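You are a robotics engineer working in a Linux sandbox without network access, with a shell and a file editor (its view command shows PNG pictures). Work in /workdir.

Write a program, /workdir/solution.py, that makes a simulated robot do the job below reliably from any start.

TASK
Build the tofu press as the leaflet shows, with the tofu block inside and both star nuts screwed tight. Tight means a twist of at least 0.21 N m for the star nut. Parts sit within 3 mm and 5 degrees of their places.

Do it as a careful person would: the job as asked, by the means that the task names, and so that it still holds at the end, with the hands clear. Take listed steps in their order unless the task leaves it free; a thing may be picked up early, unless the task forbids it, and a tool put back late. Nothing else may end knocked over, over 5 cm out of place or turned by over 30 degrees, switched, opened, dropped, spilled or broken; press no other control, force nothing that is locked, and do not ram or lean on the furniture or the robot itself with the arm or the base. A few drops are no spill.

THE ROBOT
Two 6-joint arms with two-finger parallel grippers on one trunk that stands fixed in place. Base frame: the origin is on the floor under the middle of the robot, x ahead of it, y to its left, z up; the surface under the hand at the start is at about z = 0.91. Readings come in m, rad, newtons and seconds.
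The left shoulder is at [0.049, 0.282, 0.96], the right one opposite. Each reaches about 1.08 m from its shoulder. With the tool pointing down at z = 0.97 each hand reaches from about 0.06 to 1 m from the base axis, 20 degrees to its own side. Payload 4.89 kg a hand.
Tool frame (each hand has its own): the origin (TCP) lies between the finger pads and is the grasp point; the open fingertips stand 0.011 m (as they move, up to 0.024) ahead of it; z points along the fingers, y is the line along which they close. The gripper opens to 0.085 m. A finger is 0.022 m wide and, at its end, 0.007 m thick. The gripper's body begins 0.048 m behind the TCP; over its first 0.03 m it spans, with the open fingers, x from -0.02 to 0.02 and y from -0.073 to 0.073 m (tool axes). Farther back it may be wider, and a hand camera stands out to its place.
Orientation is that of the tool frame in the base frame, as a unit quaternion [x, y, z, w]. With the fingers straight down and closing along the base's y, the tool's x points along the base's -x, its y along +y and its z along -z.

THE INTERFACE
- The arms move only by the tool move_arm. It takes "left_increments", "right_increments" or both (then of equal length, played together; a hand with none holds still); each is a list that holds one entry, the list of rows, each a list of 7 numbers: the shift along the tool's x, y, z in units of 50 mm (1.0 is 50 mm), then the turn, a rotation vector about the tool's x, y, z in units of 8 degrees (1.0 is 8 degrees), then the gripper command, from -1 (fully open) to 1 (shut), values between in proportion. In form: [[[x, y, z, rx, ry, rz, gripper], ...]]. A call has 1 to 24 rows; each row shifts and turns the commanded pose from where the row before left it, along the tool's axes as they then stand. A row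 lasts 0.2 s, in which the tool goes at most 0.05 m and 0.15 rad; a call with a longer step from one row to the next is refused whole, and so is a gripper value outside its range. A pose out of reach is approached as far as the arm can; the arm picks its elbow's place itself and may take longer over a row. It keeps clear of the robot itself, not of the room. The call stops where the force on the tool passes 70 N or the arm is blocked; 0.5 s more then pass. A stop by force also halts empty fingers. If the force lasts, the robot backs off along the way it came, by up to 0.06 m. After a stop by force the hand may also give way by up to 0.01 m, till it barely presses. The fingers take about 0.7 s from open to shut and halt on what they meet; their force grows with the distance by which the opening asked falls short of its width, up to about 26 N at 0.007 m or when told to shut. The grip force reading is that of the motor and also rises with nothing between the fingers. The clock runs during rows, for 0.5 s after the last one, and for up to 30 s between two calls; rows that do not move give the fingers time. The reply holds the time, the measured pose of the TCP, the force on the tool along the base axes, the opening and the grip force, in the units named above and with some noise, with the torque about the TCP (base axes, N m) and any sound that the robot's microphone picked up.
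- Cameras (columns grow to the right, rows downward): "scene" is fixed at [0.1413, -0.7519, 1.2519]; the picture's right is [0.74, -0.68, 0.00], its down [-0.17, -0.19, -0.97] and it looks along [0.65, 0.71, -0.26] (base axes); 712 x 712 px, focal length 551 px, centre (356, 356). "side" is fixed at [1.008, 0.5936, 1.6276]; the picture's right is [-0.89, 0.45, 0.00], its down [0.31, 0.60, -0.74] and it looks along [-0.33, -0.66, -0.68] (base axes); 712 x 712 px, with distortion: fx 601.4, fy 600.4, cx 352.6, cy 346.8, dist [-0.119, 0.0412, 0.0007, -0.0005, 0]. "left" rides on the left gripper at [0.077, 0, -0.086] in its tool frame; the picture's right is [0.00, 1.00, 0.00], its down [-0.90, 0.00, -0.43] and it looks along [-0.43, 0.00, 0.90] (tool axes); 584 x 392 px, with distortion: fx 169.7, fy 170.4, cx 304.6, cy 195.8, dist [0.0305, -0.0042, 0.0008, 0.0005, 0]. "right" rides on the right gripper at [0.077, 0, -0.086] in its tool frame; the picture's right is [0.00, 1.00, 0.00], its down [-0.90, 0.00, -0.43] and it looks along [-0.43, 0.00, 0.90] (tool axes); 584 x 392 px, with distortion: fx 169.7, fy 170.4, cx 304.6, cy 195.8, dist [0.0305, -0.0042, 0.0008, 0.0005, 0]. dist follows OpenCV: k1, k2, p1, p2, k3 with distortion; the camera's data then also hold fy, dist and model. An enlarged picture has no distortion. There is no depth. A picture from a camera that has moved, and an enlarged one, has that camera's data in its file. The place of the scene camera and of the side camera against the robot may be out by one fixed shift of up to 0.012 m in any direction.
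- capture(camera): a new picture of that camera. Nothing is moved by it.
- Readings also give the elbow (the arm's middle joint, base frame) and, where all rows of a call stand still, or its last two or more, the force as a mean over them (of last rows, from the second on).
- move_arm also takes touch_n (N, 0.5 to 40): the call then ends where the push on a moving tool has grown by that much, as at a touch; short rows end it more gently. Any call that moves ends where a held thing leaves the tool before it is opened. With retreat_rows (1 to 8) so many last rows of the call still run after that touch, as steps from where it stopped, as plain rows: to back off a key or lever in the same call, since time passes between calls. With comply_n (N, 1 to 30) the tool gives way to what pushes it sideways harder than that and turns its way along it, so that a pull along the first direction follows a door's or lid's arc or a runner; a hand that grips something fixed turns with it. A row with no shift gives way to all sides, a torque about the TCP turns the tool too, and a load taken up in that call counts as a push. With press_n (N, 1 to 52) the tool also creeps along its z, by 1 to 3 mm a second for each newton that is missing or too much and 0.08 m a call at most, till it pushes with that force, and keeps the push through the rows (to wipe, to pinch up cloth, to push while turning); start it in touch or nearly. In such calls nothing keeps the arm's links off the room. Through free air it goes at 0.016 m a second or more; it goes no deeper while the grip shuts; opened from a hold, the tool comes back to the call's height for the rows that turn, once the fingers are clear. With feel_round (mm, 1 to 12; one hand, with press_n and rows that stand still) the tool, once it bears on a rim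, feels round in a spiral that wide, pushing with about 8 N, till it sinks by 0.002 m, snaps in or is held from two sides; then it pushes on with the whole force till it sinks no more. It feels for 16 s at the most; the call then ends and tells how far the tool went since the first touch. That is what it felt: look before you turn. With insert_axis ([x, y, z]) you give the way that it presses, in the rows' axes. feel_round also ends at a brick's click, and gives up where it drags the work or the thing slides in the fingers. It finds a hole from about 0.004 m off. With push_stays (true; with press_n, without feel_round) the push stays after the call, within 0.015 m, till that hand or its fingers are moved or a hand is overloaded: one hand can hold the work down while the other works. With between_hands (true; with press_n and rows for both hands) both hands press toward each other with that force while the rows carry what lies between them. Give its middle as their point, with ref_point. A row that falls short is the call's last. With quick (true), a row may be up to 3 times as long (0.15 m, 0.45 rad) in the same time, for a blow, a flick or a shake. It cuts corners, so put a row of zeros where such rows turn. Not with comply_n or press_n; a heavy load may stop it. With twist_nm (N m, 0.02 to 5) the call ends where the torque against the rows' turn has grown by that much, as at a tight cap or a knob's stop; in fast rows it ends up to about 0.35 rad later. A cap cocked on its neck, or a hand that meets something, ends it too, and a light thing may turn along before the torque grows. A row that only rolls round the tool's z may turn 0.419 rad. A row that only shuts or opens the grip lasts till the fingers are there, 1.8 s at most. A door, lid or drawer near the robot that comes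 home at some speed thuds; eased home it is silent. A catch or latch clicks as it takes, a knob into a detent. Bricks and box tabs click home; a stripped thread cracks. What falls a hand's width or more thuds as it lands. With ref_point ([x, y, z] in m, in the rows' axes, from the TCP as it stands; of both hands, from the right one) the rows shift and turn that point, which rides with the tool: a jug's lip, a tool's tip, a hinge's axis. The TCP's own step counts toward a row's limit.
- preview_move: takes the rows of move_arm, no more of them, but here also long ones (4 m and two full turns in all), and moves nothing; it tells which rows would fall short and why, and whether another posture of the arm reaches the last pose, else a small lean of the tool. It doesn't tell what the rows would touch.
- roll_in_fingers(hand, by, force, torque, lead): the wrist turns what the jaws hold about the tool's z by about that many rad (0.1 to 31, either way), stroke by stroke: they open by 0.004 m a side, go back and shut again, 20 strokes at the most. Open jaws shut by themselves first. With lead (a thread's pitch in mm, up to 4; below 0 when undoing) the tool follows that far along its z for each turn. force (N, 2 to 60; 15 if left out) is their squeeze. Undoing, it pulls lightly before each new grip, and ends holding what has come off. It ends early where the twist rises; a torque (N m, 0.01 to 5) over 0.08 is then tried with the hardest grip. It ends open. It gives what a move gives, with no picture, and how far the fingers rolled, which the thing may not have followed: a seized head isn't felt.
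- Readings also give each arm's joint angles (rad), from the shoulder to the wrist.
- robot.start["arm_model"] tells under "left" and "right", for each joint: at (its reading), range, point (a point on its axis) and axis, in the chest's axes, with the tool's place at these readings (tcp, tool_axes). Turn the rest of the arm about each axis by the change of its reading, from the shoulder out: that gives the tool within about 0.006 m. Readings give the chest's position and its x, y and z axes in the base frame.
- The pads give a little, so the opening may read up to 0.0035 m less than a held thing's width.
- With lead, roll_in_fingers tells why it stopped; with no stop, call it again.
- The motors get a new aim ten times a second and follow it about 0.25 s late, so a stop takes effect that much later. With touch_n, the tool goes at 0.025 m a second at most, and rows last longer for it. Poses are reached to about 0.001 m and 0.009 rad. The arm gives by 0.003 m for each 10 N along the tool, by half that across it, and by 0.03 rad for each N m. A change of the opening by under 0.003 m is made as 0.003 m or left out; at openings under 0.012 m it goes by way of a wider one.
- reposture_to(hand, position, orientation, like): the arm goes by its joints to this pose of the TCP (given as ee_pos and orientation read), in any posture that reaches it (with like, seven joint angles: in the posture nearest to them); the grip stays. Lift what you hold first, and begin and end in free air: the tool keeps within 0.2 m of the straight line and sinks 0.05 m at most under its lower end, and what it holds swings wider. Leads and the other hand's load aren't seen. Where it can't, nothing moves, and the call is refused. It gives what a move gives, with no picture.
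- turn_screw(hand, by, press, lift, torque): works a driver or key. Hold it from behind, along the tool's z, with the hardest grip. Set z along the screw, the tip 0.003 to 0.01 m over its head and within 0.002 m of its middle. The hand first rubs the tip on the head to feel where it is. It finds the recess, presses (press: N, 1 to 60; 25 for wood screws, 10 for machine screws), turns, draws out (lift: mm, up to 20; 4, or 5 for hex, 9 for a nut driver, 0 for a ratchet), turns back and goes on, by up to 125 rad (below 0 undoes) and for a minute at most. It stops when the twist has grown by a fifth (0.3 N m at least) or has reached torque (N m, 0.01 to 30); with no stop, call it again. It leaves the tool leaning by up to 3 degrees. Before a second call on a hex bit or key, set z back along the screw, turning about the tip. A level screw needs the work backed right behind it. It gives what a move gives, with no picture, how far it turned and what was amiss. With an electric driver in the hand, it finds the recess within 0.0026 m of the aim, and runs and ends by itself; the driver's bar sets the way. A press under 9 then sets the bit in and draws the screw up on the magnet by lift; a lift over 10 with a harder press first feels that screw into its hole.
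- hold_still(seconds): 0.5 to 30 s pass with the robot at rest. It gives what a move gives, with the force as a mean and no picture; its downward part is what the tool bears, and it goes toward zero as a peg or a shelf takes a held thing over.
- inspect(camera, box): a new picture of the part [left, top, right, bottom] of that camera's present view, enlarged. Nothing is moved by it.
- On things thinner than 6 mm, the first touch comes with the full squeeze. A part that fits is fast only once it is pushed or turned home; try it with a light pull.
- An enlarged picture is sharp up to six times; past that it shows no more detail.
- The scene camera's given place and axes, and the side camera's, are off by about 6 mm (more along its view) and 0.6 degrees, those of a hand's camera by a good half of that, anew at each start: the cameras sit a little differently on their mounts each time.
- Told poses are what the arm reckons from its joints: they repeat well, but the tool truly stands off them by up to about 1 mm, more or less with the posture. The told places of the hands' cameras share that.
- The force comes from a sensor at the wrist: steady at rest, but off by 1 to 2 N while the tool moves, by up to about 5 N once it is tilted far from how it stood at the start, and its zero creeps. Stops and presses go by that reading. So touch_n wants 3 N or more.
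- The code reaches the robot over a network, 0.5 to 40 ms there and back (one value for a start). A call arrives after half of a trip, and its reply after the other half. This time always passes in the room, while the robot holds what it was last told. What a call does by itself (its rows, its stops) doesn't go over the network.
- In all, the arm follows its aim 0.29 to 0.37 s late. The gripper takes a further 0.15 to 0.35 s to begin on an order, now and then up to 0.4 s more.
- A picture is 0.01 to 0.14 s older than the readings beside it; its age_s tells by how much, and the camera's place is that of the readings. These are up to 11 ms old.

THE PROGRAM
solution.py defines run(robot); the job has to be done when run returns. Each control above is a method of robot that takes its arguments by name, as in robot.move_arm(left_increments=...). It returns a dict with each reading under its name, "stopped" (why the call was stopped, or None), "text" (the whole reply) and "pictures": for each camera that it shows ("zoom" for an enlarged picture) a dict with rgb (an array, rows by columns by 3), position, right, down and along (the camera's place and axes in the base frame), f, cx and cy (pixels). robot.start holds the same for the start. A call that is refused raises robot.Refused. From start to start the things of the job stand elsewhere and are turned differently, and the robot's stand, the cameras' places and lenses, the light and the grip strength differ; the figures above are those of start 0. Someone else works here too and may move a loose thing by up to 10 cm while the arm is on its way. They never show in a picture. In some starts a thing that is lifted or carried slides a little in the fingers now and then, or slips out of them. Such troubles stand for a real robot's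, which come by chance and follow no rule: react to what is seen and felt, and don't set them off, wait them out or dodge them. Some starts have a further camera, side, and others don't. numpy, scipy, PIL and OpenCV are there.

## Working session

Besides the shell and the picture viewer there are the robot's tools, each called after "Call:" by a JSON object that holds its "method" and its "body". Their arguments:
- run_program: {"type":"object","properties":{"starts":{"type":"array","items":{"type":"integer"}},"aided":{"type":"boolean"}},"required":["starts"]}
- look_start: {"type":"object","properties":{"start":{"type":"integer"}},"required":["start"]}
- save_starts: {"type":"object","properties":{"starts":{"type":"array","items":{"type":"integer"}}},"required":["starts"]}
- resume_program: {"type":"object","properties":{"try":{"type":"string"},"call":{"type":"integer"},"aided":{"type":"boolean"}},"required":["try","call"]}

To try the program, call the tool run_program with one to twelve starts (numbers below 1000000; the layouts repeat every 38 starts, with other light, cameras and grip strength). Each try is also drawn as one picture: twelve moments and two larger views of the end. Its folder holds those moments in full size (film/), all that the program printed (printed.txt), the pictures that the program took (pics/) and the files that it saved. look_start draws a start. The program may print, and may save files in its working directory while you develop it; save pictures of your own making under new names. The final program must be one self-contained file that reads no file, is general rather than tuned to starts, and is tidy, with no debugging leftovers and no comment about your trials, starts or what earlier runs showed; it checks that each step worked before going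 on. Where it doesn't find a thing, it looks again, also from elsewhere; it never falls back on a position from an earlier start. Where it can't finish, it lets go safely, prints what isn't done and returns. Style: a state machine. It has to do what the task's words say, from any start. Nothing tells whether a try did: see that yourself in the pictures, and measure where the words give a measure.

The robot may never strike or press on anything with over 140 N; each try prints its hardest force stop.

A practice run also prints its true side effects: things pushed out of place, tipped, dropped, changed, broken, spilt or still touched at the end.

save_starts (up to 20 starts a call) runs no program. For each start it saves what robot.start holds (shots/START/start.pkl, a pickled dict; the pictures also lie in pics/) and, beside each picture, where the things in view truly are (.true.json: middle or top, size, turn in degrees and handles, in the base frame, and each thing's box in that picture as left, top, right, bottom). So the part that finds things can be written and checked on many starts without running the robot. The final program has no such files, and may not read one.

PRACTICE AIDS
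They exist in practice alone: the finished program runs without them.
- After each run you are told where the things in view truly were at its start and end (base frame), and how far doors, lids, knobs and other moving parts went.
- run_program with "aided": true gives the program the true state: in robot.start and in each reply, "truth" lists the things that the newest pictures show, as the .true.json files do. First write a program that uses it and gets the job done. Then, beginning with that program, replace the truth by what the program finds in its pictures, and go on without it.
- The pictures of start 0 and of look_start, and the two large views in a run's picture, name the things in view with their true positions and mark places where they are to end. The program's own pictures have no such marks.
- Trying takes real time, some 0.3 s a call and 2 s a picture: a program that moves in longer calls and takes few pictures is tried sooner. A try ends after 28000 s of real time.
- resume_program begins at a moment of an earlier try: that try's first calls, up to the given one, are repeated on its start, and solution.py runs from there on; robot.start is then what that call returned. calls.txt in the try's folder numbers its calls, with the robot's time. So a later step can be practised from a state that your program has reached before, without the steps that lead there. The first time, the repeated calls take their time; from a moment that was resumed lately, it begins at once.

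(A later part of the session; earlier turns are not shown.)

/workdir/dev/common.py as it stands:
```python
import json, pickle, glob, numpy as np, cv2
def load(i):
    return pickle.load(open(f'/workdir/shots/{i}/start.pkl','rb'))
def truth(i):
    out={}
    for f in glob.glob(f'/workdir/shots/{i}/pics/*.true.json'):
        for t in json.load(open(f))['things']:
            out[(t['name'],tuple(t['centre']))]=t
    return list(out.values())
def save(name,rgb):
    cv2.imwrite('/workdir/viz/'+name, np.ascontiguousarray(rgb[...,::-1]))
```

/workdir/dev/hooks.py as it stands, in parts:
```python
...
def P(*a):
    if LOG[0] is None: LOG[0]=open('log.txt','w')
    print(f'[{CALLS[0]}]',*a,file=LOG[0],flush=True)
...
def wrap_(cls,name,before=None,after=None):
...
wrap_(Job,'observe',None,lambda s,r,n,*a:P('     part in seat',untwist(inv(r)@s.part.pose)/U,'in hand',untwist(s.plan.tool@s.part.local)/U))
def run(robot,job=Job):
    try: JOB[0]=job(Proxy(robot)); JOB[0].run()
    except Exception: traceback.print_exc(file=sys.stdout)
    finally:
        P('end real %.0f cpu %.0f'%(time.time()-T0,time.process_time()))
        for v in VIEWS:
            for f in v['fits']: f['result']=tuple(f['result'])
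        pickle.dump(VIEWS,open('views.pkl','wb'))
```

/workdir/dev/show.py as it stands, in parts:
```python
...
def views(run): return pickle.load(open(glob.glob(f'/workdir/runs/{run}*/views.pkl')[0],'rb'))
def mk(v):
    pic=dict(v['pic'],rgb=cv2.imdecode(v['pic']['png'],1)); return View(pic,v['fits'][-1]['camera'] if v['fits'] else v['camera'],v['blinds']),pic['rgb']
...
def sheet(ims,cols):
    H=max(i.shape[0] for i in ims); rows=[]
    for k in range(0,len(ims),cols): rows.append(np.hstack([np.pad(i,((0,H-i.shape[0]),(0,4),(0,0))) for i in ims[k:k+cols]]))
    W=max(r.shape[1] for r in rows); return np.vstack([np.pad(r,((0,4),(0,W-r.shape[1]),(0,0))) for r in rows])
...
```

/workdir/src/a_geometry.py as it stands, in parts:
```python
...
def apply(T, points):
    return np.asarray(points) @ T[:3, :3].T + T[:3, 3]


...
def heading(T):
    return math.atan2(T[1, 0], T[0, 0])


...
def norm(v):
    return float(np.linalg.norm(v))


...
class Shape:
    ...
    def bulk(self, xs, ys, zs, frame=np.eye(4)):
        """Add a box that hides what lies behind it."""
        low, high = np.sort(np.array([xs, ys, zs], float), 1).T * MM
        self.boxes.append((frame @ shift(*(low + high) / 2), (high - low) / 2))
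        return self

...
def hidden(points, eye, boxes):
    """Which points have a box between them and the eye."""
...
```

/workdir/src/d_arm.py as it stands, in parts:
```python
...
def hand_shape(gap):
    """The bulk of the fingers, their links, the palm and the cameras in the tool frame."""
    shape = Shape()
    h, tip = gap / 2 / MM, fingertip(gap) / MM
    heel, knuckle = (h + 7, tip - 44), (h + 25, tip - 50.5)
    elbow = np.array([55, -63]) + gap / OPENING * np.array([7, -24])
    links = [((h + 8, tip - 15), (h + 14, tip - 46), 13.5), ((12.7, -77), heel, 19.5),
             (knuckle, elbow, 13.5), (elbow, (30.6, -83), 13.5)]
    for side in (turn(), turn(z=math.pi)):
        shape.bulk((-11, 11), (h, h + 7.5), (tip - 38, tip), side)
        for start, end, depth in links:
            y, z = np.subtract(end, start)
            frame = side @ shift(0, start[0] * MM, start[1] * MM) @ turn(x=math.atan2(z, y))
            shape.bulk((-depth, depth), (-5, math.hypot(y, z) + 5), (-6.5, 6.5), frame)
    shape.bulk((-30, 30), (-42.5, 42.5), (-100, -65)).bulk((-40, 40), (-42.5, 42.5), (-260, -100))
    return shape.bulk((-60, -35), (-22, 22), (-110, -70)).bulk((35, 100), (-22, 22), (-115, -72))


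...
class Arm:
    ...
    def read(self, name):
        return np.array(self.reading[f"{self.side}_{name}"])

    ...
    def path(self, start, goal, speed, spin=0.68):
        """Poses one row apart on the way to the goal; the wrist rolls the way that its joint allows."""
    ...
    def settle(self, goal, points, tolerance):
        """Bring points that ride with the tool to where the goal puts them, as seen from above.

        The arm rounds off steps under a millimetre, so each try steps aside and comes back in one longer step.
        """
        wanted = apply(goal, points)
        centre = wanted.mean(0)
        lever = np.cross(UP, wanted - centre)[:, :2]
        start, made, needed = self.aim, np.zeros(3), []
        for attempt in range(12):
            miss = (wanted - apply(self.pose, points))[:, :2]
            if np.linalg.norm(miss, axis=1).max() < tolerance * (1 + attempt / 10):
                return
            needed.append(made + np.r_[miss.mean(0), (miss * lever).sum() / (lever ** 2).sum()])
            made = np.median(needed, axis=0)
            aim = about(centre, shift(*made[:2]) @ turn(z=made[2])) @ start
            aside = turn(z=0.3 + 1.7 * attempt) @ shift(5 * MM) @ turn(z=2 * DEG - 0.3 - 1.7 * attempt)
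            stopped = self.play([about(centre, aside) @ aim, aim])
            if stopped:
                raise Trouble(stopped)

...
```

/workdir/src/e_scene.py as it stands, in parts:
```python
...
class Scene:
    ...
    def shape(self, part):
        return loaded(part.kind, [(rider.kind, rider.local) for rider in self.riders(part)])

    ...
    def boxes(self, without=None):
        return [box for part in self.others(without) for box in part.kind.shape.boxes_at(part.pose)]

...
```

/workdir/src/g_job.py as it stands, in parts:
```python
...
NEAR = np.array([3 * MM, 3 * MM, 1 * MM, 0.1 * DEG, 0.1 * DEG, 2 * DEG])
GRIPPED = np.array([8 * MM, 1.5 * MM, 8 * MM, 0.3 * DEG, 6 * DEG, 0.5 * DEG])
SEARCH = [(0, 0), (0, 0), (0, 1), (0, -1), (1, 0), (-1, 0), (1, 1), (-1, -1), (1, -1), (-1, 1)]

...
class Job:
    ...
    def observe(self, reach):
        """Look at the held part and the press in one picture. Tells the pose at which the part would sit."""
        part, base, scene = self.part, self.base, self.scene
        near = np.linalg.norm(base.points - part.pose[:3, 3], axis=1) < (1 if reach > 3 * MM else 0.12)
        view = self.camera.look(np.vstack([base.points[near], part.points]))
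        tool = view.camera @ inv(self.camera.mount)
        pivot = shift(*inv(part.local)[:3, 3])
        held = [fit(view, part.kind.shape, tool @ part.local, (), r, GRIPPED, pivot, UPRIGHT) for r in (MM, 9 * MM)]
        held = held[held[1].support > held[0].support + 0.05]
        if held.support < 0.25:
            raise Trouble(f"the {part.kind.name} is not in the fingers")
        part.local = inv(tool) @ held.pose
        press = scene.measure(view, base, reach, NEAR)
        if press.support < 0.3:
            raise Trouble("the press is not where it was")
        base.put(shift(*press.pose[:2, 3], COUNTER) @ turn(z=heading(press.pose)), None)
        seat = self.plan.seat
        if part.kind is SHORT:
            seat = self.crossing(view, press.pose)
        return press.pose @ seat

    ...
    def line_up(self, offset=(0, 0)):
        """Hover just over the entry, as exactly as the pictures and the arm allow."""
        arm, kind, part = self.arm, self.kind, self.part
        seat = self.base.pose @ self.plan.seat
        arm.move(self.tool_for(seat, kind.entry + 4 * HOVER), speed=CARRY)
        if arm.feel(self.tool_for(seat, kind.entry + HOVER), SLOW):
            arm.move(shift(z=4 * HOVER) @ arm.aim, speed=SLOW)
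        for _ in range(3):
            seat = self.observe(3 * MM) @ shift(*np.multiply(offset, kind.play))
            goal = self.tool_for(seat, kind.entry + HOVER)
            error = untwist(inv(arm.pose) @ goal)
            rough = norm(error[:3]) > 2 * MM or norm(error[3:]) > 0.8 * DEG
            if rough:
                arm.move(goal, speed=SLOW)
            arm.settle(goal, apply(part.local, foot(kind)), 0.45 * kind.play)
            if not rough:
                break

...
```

```bash
cd /workdir; cat > dev/z3.py <<'E'
import sys; sys.path[:0]=['/workdir/src','/workdir/dev']
from show import *
from d_arm import *
V=views('021'); ims=[]
for n in (5,6,2):
    v=V[n]; view,rgb=mk(v)
    g=(255*(rgb/255.)**0.45).astype(np.uint8)
    ys,xs=np.mgrid[:g.shape[0],:g.shape[1]]
    rays=np.dstack([(xs-view.centre[0])/view.f,(ys-view.centre[1])/view.f,np.ones(xs.shape)]).reshape(-1,3)
    pts=apply(view.camera,rays*.5)
    m=hidden(pts,view.eye,view.blinds).reshape(xs.shape).astype(np.uint8)
    e=cv2.morphologyEx(m,cv2.MORPH_GRADIENT,np.ones((2,2)))>0
    g[e]=(255,0,0); ims.append(g)
save('m.png',sheet(ims,3))
v=V[6]; f0=[f for f in v['fits'] if f['name']=='long board'][0]
tool=v['blinds'][-1][0]@inv(hand_shape(.0101).boxes[-1][0])
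p=apply(inv(tool),apply(f0['T'],[.056,0,.056]))/MM; e=apply(inv(tool),v['camera'][:3,3])/MM
print(p,e,[ (x,e[2]+(p[2]-e[2])*(x-e[0])/(p[0]-e[0])) for x in (20,30,37.5,42.5)])
E
python3 dev/z3.py
```

```text
[-44.09  -0.11 -18.04] [ 72.96   1.45 -87.85] [(20, np.float64(-56.26563657405012)), (30, np.float64(-62.23055263331225)), (37.5, np.float64(-66.70423967775885)), (42.5, np.float64(-69.68669770738991))]
```

View /workdir/viz/m.png

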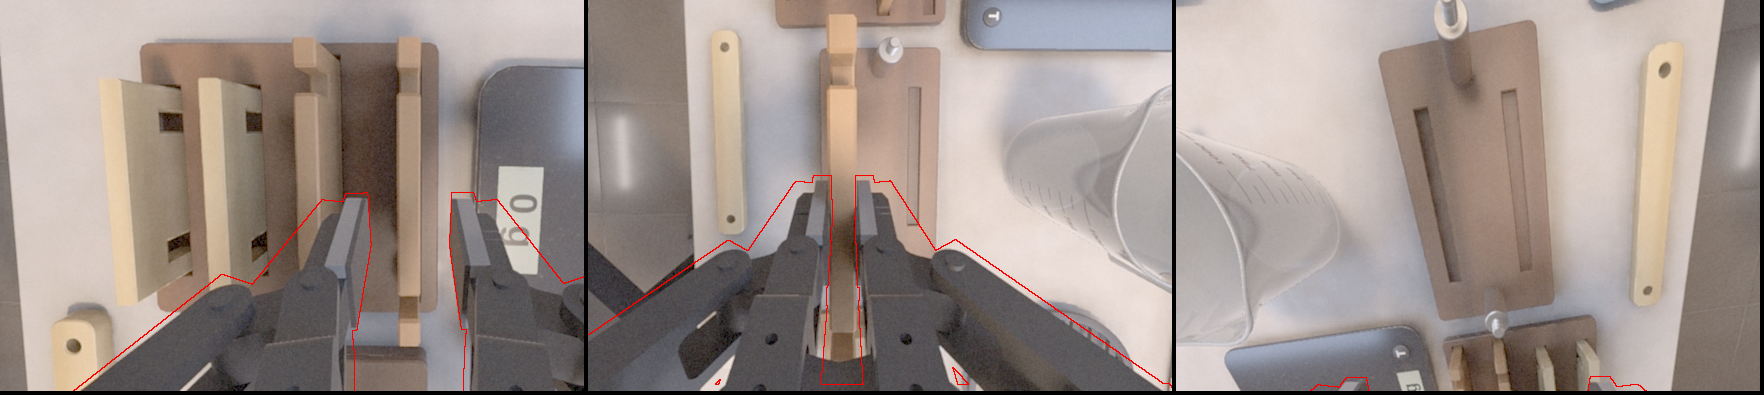

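```bash
cd /workdir; python3 - <<'E'
import re
p='src/d_arm.py'; s=open(p).read()
s=s.replace("""    shape.bulk((-30, 30), (-42.5, 42.5), (-100, -65)).bulk((-40, 40), (-42.5, 42.5), (-260, -100))
""","""    shape.bulk((-30, 30), (-42.5, 42.5), (-100, -65)).bulk((30, 40), (-20, 20), (-100, -65))
    shape.bulk((-40, 40), (-42.5, 42.5), (-260, -100))
""")
s=s.replace("for attempt in range(12):","for attempt in range(6):").replace("tolerance * (1 + attempt / 10)","tolerance * (1 + attempt / 5)")
open(p,'w').write(s)
p='src/g_job.py'; s=open(p).read()
s=s.replace("GRIPPED = np.array([8 * MM, 1.5 * MM, 8 * MM, 0.3 * DEG, 6 * DEG, 0.5 * DEG])","GRIPPED = np.array([1 * MM, 1.5 * MM, 1 * MM, 0.2 * DEG, 0.1 * DEG, 0.5 * DEG])\nSLID = np.array([8 * MM, 1.5 * MM, 8 * MM, 0.3 * DEG, 6 * DEG, 0.5 * DEG])")
s=s.replace("held = [fit(view, part.kind.shape, tool @ part.local, (), r, GRIPPED, pivot, UPRIGHT) for r in (MM, 9 * MM)]","held = [fit(view, part.kind.shape, tool @ part.local, (), r, sigma, pivot, UPRIGHT)\n                for r, sigma in ((MM, GRIPPED), (9 * MM, SLID))]")
s=s.replace("0.45 * kind.play)","0.7 * kind.play)")
s=s.replace("SEARCH = [(0, 0), (0, 0), (0, 1), (0, -1), (1, 0), (-1, 0), (1, 1), (-1, -1), (1, -1), (-1, 1)]","SEARCH = [(0, 0), (0, 0), (0, 0)]")
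open(p,'w').write(s)
p='dev/hooks.py'; s=open(p).read()
s=s.replace("def run(robot,job=Job):","""def truth_line(s,*a):
    tr=s.arm.robot.last.get('truth') or []
    if s.part is None or not tr: return
    c=apply(s.part.pose,[0,0,s.part.kind.size[2]/2])
    t=min(tr,key=lambda t:norm(np.array(t['centre'])-c))
    P('     truth',t['name'],'off',(np.array(t['centre'])-c)/MM,{k:v for k,v in t.items() if k in('yaw','tilt')},'yaw believed %.1f'%(heading(s.part.pose)/DEG))
wrap_(Job,'on_insert',truth_line,truth_line); wrap_(Job,'on_check',None,truth_line)
def run(robot,job=Job):""")
open(p,'w').write(s)
E
python3 - <<'E'
import sys; sys.path[:0]=['/workdir/dev']
from common import *
for i in range(38):
    t=truth(i); b=[x for x in t if 'base' in x['name']]; r=[x for x in t if 'rack' in x['name'] or 'stand' in x['name']]
    print(i,b[0]['centre'][:2],b[0]['yaw'],end=' | ')
print(); print(truth(0)[0]); print({x['name'] for x in truth(0)})
E
```

```text
0 [0.752, -0.055] -142.0 | 1 [0.69, 0.046] -140.0 | 2 [0.72, 0.055] -138.0 | 3 [0.757, -0.072] -139.0 | 4 [0.789, 0.041] -145.0 | 5 [0.746, 0.095] -147.0 | 6 [0.723, 0.045] -134.0 | 7 [0.707, 0.06] -136.0 | 8 [0.797, 0.036] -134.0 | 9 [0.625, 0.039] -134.0 | 10 [0.737, 0.009] -133.0 | 11 [0.665, 0.074] -142.0 | 12 [0.716, 0.088] 44.0 | 13 [0.713, 0.085] -136.0 | 14 [0.772, -0.039] -127.0 | 15 [0.777, -0.095] -138.0 | 16 [0.668, -0.013] -134.0 | 17 [0.725, -0.089] -128.0 | 18 [0.767, 0.056] -132.0 | 19 [0.745, 0.145] -146.0 | 20 [0.759, -0.047] -132.0 | 21 [0.808, 0.113] -133.0 | 22 [0.641, 0.021] -139.0 | 23 [0.668, 0.086] -141.0 | 24 [0.738, 0.036] -135.0 | 25 [0.647, 0.053] -141.0 | 26 [0.74, 0.013] -138.0 | 27 [0.673, 0.019] -139.0 | 28 [0.752, 0.156] -141.0 | 29 [0.722, 0.091] -134.0 | 30 [0.705, -0.107] -130.0 | 31 [0.636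, -0.051] -134.0 | 32 [0.713, 0.048] -135.0 | 33 [0.608, -0.014] 46.0 | 34 [0.701, -0.093] -133.0 | 35 [0.745, 0.088] -131.0 | 36 [0.769, 0.062] -134.0 | 37 [0.748, -0.075] -132.0 | 
{'name': 'press base', 'centre': [0.752, -0.055, 0.967], 'size': [0.212, 0.116, 0.114], 'yaw': -142.0, 'tilt': 0, 'foot_top_z': [0.91, 1.024], 'box': [122, 207, 211, 265]}
{'press bar', 'press base', 'long mould board', 'drain grid', 'star nut', 'measuring jug', 'short mould board', 'tofu block', 'pressing lid', 'trivet', 'tofu dish'}
```

Call:
{"method": "run_program", "body": {"starts": [33,2,28], "aided": true}}

```text
start 33: the program ran to its end; ended at 241 s after 138 calls; force stops 0; side effects: tp short0 is still touched; picture: runs/022_start33/film.png
truly, at the start (base frame, m): press base middle [0.608, -0.014, 0.967], turned 46.0 degrees; long mould board middle [0.755, 0.133, 0.943], turned -133.0 degrees; short mould board middle [0.691, 0.194, 0.94], turned -133.0 degrees; long mould board middle [0.787, 0.103, 0.943], turned -133.0 degrees; short mould board middle [0.723, 0.164, 0.94], turned -133.0 degrees; drain grid middle [0.391, -0.247, 0.914], turned -151.0 degrees; tofu block middle [0.395, -0.04, 0.931], turned -131.0 degrees; pressing lid middle [0.462, -0.141, 0.926], turned -37.0 degrees; press bar middle [0.515, 0.108, 0.917], turned -135.0 degrees; star nut middle [0.357, -0.146, 0.921], turned 142.0 degrees; star nut middle [0.291, -0.166, 0.921], turned 150.0 degrees; trivet middle [0.566, -0.325, 0.919], turned -135.0 degrees; measuring jug middle [0.728, -0.162, 0.982], turned -105.0 degrees; tofu dish middle [0.395, -0.04, 0.915], turned -131.0 degrees; press leaflet middle [0.803, -0.423, 1.043], turned -135.0 degrees
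truly, at the end (base frame, m): press base middle [0.608, -0.014, 0.967], turned 46.0 degrees; long mould board middle [0.633, -0.037, 0.952], turned -134.0 degrees; short mould board middle [0.573, -0.049, 1.009], turned 135.0 degrees; long mould board middle [0.584, 0.01, 0.952], turned -134.0 degrees; short mould board middle [0.644, 0.023, 0.955], turned 136.0 degrees; drain grid middle [0.391, -0.247, 0.914], turned -151.0 degrees; tofu block middle [0.395, -0.04, 0.931], turned -131.0 degrees; pressing lid middle [0.462, -0.141, 0.926], turned -37.0 degrees; press bar middle [0.515, 0.108, 0.917], turned -135.0 degrees; star nut middle [0.357, -0.146, 0.921], turned 142.0 degrees; star nut middle [0.291, -0.166, 0.921], turned 150.0 degrees; tofu dish middle [0.395, -0.04, 0.915], turned -131.0 degrees; measuring jug middle [0.728, -0.162, 0.982], turned -105.0 degrees; kitchen scale tare button middle [0.777, 0.008, 0.929], slid to -0.0 (shut 0.0, open 0.002); board rack middle [0.74, 0.147, 0.917], turned -133.0 degrees; trivet middle [0.566, -0.325, 0.919], turned -135.0 degrees
truly, parts that move: kitchen scale tare button slides from 0 (shut) to 2 (open) mm: -0 at the start, -0 to -0 on the way, -0 at the end; dial turns from 0 (shut) to 355 (open) degrees: 0 at the start, 0 to 0 on the way, 0 at the end
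insert: the short board does not go in
Not done: short board, drain grid, tofu, lid, bar, star nut, star nut

start 2: the program ran to its end; ended at 67 s after 24 calls; force stops 0; side effects: tp long1 is still touched; picture: runs/022_start2/film.png
truly, at the start (base frame, m): press base middle [0.72, 0.055, 0.967], turned -138.0 degrees; long mould board middle [0.863, 0.237, 0.943], turned -148.0 degrees; short mould board middle [0.817, 0.312, 0.94], turned -148.0 degrees; long mould board middle [0.886, 0.2, 0.943], turned -148.0 degrees; short mould board middle [0.84, 0.275, 0.94], turned -148.0 degrees; drain grid middle [0.485, -0.206, 0.914], turned -126.0 degrees; tofu block middle [0.516, -0.049, 0.931], turned -132.0 degrees; pressing lid middle [0.607, -0.126, 0.926], turned -56.0 degrees; press bar middle [0.657, 0.151, 0.917], turned -132.0 degrees; star nut middle [0.428, -0.152, 0.921], turned 153.0 degrees; star nut middle [0.517, -0.266, 0.921], turned 136.0 degrees; tofu dish middle [0.516, -0.049, 0.915], turned -132.0 degrees; trivet middle [0.672, -0.29, 0.919], turned -135.0 degrees; measuring jug middle [0.834, -0.127, 0.982], turned -105.0 degrees; board rack middle [0.852, 0.256, 0.916], turned -148.0 degrees
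truly, at the end (base frame, m): press base middle [0.72, 0.055, 0.967], turned -138.0 degrees; long mould board middle [0.863, 0.237, 0.943], turned -148.0 degrees; short mould board middle [0.817, 0.312, 0.94], turned -148.0 degrees; long mould board middle [0.697, 0.081, 0.952], turned -138.0 degrees; short mould board middle [0.84, 0.275, 0.94], turned -148.0 degrees; drain grid middle [0.485, -0.206, 0.914], turned -126.0 degrees; tofu block middle [0.516, -0.049, 0.931], turned -132.0 degrees; pressing lid middle [0.607, -0.126, 0.926], turned -56.0 degrees; press bar middle [0.657, 0.151, 0.917], turned -132.0 degrees; star nut middle [0.428, -0.152, 0.921], turned 153.0 degrees; star nut middle [0.517, -0.266, 0.921], turned 136.0 degrees; kitchen scale tare button middle [0.883, 0.043, 0.929], slid to -0.0 (shut 0.0, open 0.002); tofu dish middle [0.516, -0.049, 0.915], turned -132.0 degrees; measuring jug middle [0.834, -0.127, 0.982], turned -105.0 degrees; board rack middle [0.852, 0.256, 0.917], turned -148.0 degrees; kitchen scale middle [0.983, 0.021, 0.919], turned -135.0 degrees
truly, parts that move: kitchen scale tare button slides from 0 (shut) to 2 (open) mm: -0 at the start, -0 to -0 on the way, -0 at the end
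insert: stopped in row 7 (left hand): the held thing left the tool; the commanded pose is now the measured one
Not done: long board, long board, short board, short board, drain grid, tofu, lid, bar, star nut, star nut

start 28: the program ran to its end; ended at 101 s after 57 calls; force stops 0; side effects: tp long1 is still touched; picture: runs/022_start28/film.png
truly, at the start (base frame, m): press base middle [0.752, 0.156, 0.967], turned -141.0 degrees; long mould board middle [0.918, 0.348, 0.943], turned -137.0 degrees; short mould board middle [0.859, 0.413, 0.94], turned -137.0 degrees; long mould board middle [0.948, 0.316, 0.943], turned -137.0 degrees; short mould board middle [0.888, 0.381, 0.94], turned -137.0 degrees; drain grid middle [0.571, -0.117, 0.914], turned 58.0 degrees; tofu block middle [0.547, 0.081, 0.931], turned -148.0 degrees; pressing lid middle [0.639, 0.014, 0.926], turned -148.0 degrees; press bar middle [0.654, 0.233, 0.917], turned 59.0 degrees; star nut middle [0.418, -0.036, 0.921], turned -93.0 degrees; star nut middle [0.515, -0.046, 0.921], turned 108.0 degrees; tofu dish middle [0.547, 0.081, 0.915], turned -148.0 degrees; trivet middle [0.707, -0.184, 0.919], turned -135.0 degrees; board rack middle [0.903, 0.364, 0.916], turned -137.0 degrees; measuring jug middle [0.87, -0.021, 0.982], turned -105.0 degrees
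truly, at the end (base frame, m): press base middle [0.752, 0.156, 0.967], turned -141.0 degrees; long mould board middle [0.918, 0.348, 0.943], turned -137.0 degrees; short mould board middle [0.859, 0.413, 0.94], turned -137.0 degrees; long mould board middle [0.729, 0.181, 0.96], turned -141.0 degrees; short mould board middle [0.888, 0.381, 0.94], turned -137.0 degrees; drain grid middle [0.571, -0.117, 0.914], turned 58.0 degrees; tofu block middle [0.547, 0.081, 0.931], turned -148.0 degrees; pressing lid middle [0.639, 0.014, 0.926], turned -148.0 degrees; press bar middle [0.654, 0.233, 0.917], turned 59.0 degrees; star nut middle [0.418, -0.036, 0.921], turned -93.0 degrees; star nut middle [0.515, -0.046, 0.921], turned 108.0 degrees; kitchen scale tare button middle [0.919, 0.149, 0.929], slid to -0.0 (shut 0.0, open 0.002); tofu dish middle [0.547, 0.081, 0.915], turned -148.0 degrees; measuring jug middle [0.87, -0.021, 0.982], turned -105.0 degrees; board rack middle [0.903, 0.364, 0.917], turned -137.0 degrees; kitchen scale middle [1.018, 0.127, 0.919], turned -135.0 degrees
truly, parts that move: kitchen scale tare button slides from 0 (shut) to 2 (open) mm: -0 at the start, -0 to -0 on the way, -0 at the end
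insert: the long board does not go in
Not done: long board, long board, short board, short board, drain grid, tofu, lid, bar, star nut, star nut
```

```bash
cd /workdir; for d in runs/02[234]*; do echo $d; grep -E "==|PRINT|end real" $d/log.txt | awk '{printf "%s; ", $0} END {print ""}' | sed 's/ real [0-9]* cpu [0-9]*//g; s/ step//g; s/== //g' | cut -c1-2500; tail -1 $d/log.txt; done
```

```text
runs/022_start2
[0] SURVEY 0 right sim 0; [5] PLAN 0 right sim 14.4; [5] FETCH 0 right sim 14.4; [21] CARRY 0 left sim 60.9; [23] INSERT 0 left sim 65.0; [24] PRINT insert: stopped in row 7 (left hand): the held thing left the tool; the commanded pose is now the measured one; [24] RECOVER 0 left sim 67.4; [24] GIVE_UP 0 left sim 67.4; [24] PRINT Not done: long board, long board, short board, short board, drain grid, tofu, lid, bar, star nut, star nut; [24] end; 
[24] end real 77 cpu 11
runs/022_start28
[0] SURVEY 0 right sim 0; [5] PLAN 0 right sim 14.8; [5] FETCH 0 right sim 14.8; [21] CARRY 0 left sim 60.0; [23] INSERT 0 left sim 64.3; [57] PRINT insert: the long board does not go in; [57] RECOVER 0 left sim 101.2; [57] GIVE_UP 0 left sim 101.2; [57] PRINT Not done: long board, long board, short board, short board, drain grid, tofu, lid, bar, star nut, star nut; [57] end; 
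[57] end real 145 cpu 13
runs/022_start33
[0] SURVEY 0 right sim 0; [5] PLAN 0 right sim 15.0; [5] FETCH 0 right sim 15.0; [20] CARRY 0 right sim 53.4; [22] INSERT 0 right sim 57.6; [34] CHECK 0 right sim 71.7; [37] PLAN 1 right sim 75.0; [37] FETCH 1 right sim 75.0; [44] CARRY 1 right sim 88.0; [46] INSERT 1 right sim 92.1; [65] CHECK 1 right sim 114.2; [68] PLAN 2 right sim 117.4; [68] FETCH 2 right sim 117.4; [75] CARRY 2 right sim 130.1; [78] INSERT 2 right sim 140.4; [88] CHECK 2 right sim 157.9; [91] PLAN 3 right sim 161.4; [91] FETCH 3 right sim 161.4; [99] CARRY 3 right sim 180.0; [102] INSERT 3 right sim 190.2; [138] PRINT insert: the short board does not go in; [138] RECOVER 3 right sim 241.3; [138] GIVE_UP 3 right sim 241.3; [138] PRINT Not done: short board, drain grid, tofu, lid, bar, star nut, star nut; [138] end; 
[138] end real 301 cpu 19
```

```bash
cd /workdir; sed -n '/CARRY step 0/,$p' runs/022_start2/log.txt | cut -c1-220; sed -n '/FETCH step 0/,$p' runs/022_start28/log.txt | grep -v calibrate | cut -c1-220 | sed 's/move_arm stopped in row \([0-9]*\).*{}/STOP \1/'
```

```text
[21] == CARRY step 0 left sim 60.9 real 66 cpu 11
[23]      v6 observe long board r1 sup 0.81 seen 0.68 d [0.27 0.65 0.37 0.01 0.   0.08] 
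[23]      v6 observe long board r9 sup 0.65 seen 0.76 d [ -4.27   0.2  -12.21   0.23   0.72   0.2 ] 
[23]      v6 observe base r10 sup 0.72 seen 0.61 d [-0.42 -0.18  0.19  0.02  0.    0.05] 
[23]      part in seat [  0.34   1.21 146.98   0.2    0.02  -0.06] in hand [ 0.3   0.63 -0.29 -0.03  0.13 -0.07]
[23]      truth long mould board off [-0.03  0.04 -0.18] {'yaw': -138.0, 'tilt': 0} yaw believed -138.2
[23] == INSERT step 0 left sim 65.0 real 72 cpu 11
[24]    ! move_arm stopped in row 7 (left hand): the held thing left the tool; the commanded pose is now the measured one {} lF [1.2, 1.3, 2.9] gap 0.0
[24] PRINT insert: stopped in row 7 (left hand): the held thing left the tool; the commanded pose is now the measured one
[24] == RECOVER step 0 left sim 67.4 real 77 cpu 11
[24] == GIVE_UP step 0 left sim 67.4 real 77 cpu 11
[24] PRINT Not done: long board, long board, short board, short board, drain grid, tofu, lid, bar, star nut, star nut
[24] end real 77 cpu 11
[5] == FETCH step 0 right sim 14.8 real 25 cpu 10
[13]    mount left [-4.25 -2.01  0.47  0.2   0.16  0.14] base [0.7504, 0.1556] 38.699532916118216
[16]      v5 locate rack r12 sup 0.67 seen 0.86 d [ 2.74  1.69  0.   -0.   -0.    0.23] 
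[16]      v5 locate long board r3 sup 0.70 seen 0.77 d [-0.04  0.16  0.    0.   -0.   -0.02] 
[18]      feel False short [-0.32 -0.8   0.08] F [-1.1  0.   1.1] M [-0.05 -0.13  0.  ]
[19]      grip 0.0 gap 0.0099 36.8
[21] == CARRY step 0 left sim 60.0 real 68 cpu 11
[23]      v6 observe long board r1 sup 0.73 seen 0.91 d [-0.55 -0.15  0.53 -0.02  0.01 -0.21] 
[23]      v6 observe long board r9 sup 0.77 seen 0.91 d [-2.98 -0.07  0.18  0.03  1.54 -0.22] 
[23]      v6 observe base r10 sup 0.73 seen 0.64 d [-0.56  0.16  0.51  0.01  0.    0.08] 
[23]      part in seat [ -0.51   0.34 145.93   0.11   0.09  -0.01] in hand [-1.17 -0.25  0.51 -0.08 -0.23  0.02]
[23]      truth long mould board off [ 0.83  0.07 -0.44] {'yaw': -141.0, 'tilt': 0} yaw believed -141.2
[23] == INSERT step 0 left sim 64.3 real 74 cpu 12
[25]      feel False short [ 0.01 -1.33  0.93] F [-1.7  0.8  1.1] M [-0.12 -0.18 -0.05]
[26]      v7 observe long board r1 sup 0.65 seen 0.91 d [-0.2  -0.01  0.31 -0.    0.01 -0.04] 
[26]      v7 observe long board r9 sup 0.70 seen 0.92 d [-3.72  0.03  0.5   0.04  3.64  0.03] 
[26]      v7 observe base r3 sup 0.73 seen 0.54 d [ 0.94 -0.82  0.02  0.03  0.03  0.02] 
[26]      part in seat [ 1.49  0.3   9.72  0.13  0.12 -0.08] in hand [-1.37 -0.26  0.82 -0.08 -0.22 -0.03]
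[28]      settle 1 calls, miss [[0.01, -0.1, -0.98], [-0.09, 0.02, -0.66]]
[29]      v8 observe long board r1 sup 0.61 seen 0.91 d [ 0.03  0.01  0.24 -0.01  0.01  0.02] 
[29]      v8 observe long board r9 sup 0.67 seen 0.90 d [-2.16 -0.01  2.33  0.03  2.63  0.09] 
[29]      v8 observe base r3 sup 0.73 seen 0.54 d [-0.27  0.15  0.11  0.02  0.05 -0.03] 
[29]      part in seat [-2.46  0.13 11.58  0.18  2.79  0.19] in hand [-3.54 -0.27  3.15 -0.06  2.41  0.06]
[36]      settle 6 calls, miss [[0.38, -0.46, -0.6], [0.28, -0.35, -0.85]]
[37]      v9 observe long board r1 sup 0.68 seen 0.90 d [-0.07 -0.01 -0.26  0.   -0.    0.07] 
[37]      v9 observe long board r9 sup 0.68 seen 0.91 d [-0.01 -0.01 -0.38  0.   -0.08  0.07] 
[37]      v9 observe base r3 sup 0.72 seen 0.55 d [ 0.09  0.25 -0.08 -0.    0.04  0.39] 
[37]      part in seat [-0.2  -0.28  9.17 -0.02 -0.11 -0.26] in hand [-3.62 -0.28  2.89 -0.05  2.41  0.13]
[43]      settle 6 calls, miss [[0.28, -0.54, 0.22], [-0.26, 0.11, -0.15]]
[44]    ! STOP 7 lF [-1.4, 0.5, 2.0] gap 0.0099
[44]      feel True short [-0.99 -1.31  5.62] F [-1.4  0.5  2. ] M [-0.05 -0.16 -0.01]
[47]      feel False short [ 0.39  0.46 -0.69] F [-1.9  0.2  0.7] M [-0.03 -0.15  0.01]
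[48]      v10 observe long board r1 sup 0.69 seen 0.91 d [-0.09  0.03 -0.06  0.01 -0.   -0.02] 
[48]      v10 observe long board r9 sup 0.69 seen 0.91 d [-0.04  0.04 -0.11  0.01 -0.07 -0.02] 
[48]      v10 observe base r3 sup 0.72 seen 0.55 d [ 0.19 -0.23 -0.14  0.02  0.04  0.16] 
[48]      part in seat [-0.55 -0.36  7.88 -0.05  0.03 -0.32] in hand [-3.71 -0.25  2.83 -0.04  2.41  0.11]
[50]      settle 2 calls, miss [[0.1, -0.22, -0.12], [0.18, -0.33, 0.3]]
[51]    ! STOP 6 lF [-1.3, 0.9, 1.4] gap 0.0099
[51]      feel True short [-0.07  0.32  5.59] F [-1.3  0.9  1.4] M [-0.07 -0.16  0.01]
[54]      feel False short [ 0.33  0.24 -1.25] F [-2.   0.3  0.6] M [ 0.05 -0.08  0.09]
[55]      v11 observe long board r1 sup 0.70 seen 0.91 d [-0.1  -0.04  0.02 -0.02 -0.    0.09] 
[55]      v11 observe long board r9 sup 0.69 seen 0.92 d [-1.43 -0.02 -1.83 -0.06  1.24  0.1 ] 
[55]      v11 observe base r3 sup 0.73 seen 0.55 d [ 0.07 -0.06 -0.07  0.01  0.04 -0.13] 
[55]      part in seat [-0.2  -0.02  7.31 -0.   -0.12 -0.11] in hand [-3.81 -0.29  2.86 -0.06  2.41  0.2 ]
[55]      settle 0 calls, miss [[-0.23, -0.04, 1.33], [-0.07, -0.24, 1.05]]
[56]    ! STOP 6 lF [-1.6, 0.8, 1.6] gap 0.0099
[56]      feel True short [0.33 0.14 4.4 ] F [-1.6  0.8  1.6] M [ 0.01 -0.24  0.02]
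[57] PRINT insert: the long board does not go in
[57] == RECOVER step 0 left sim 101.2 real 145 cpu 13
[57] == GIVE_UP step 0 left sim 101.2 real 145 cpu 13
[57] PRINT Not done: long board, long board, short board, short board, drain grid, tofu, lid, bar, star nut, star nut
[57] end real 145 cpu 13
```

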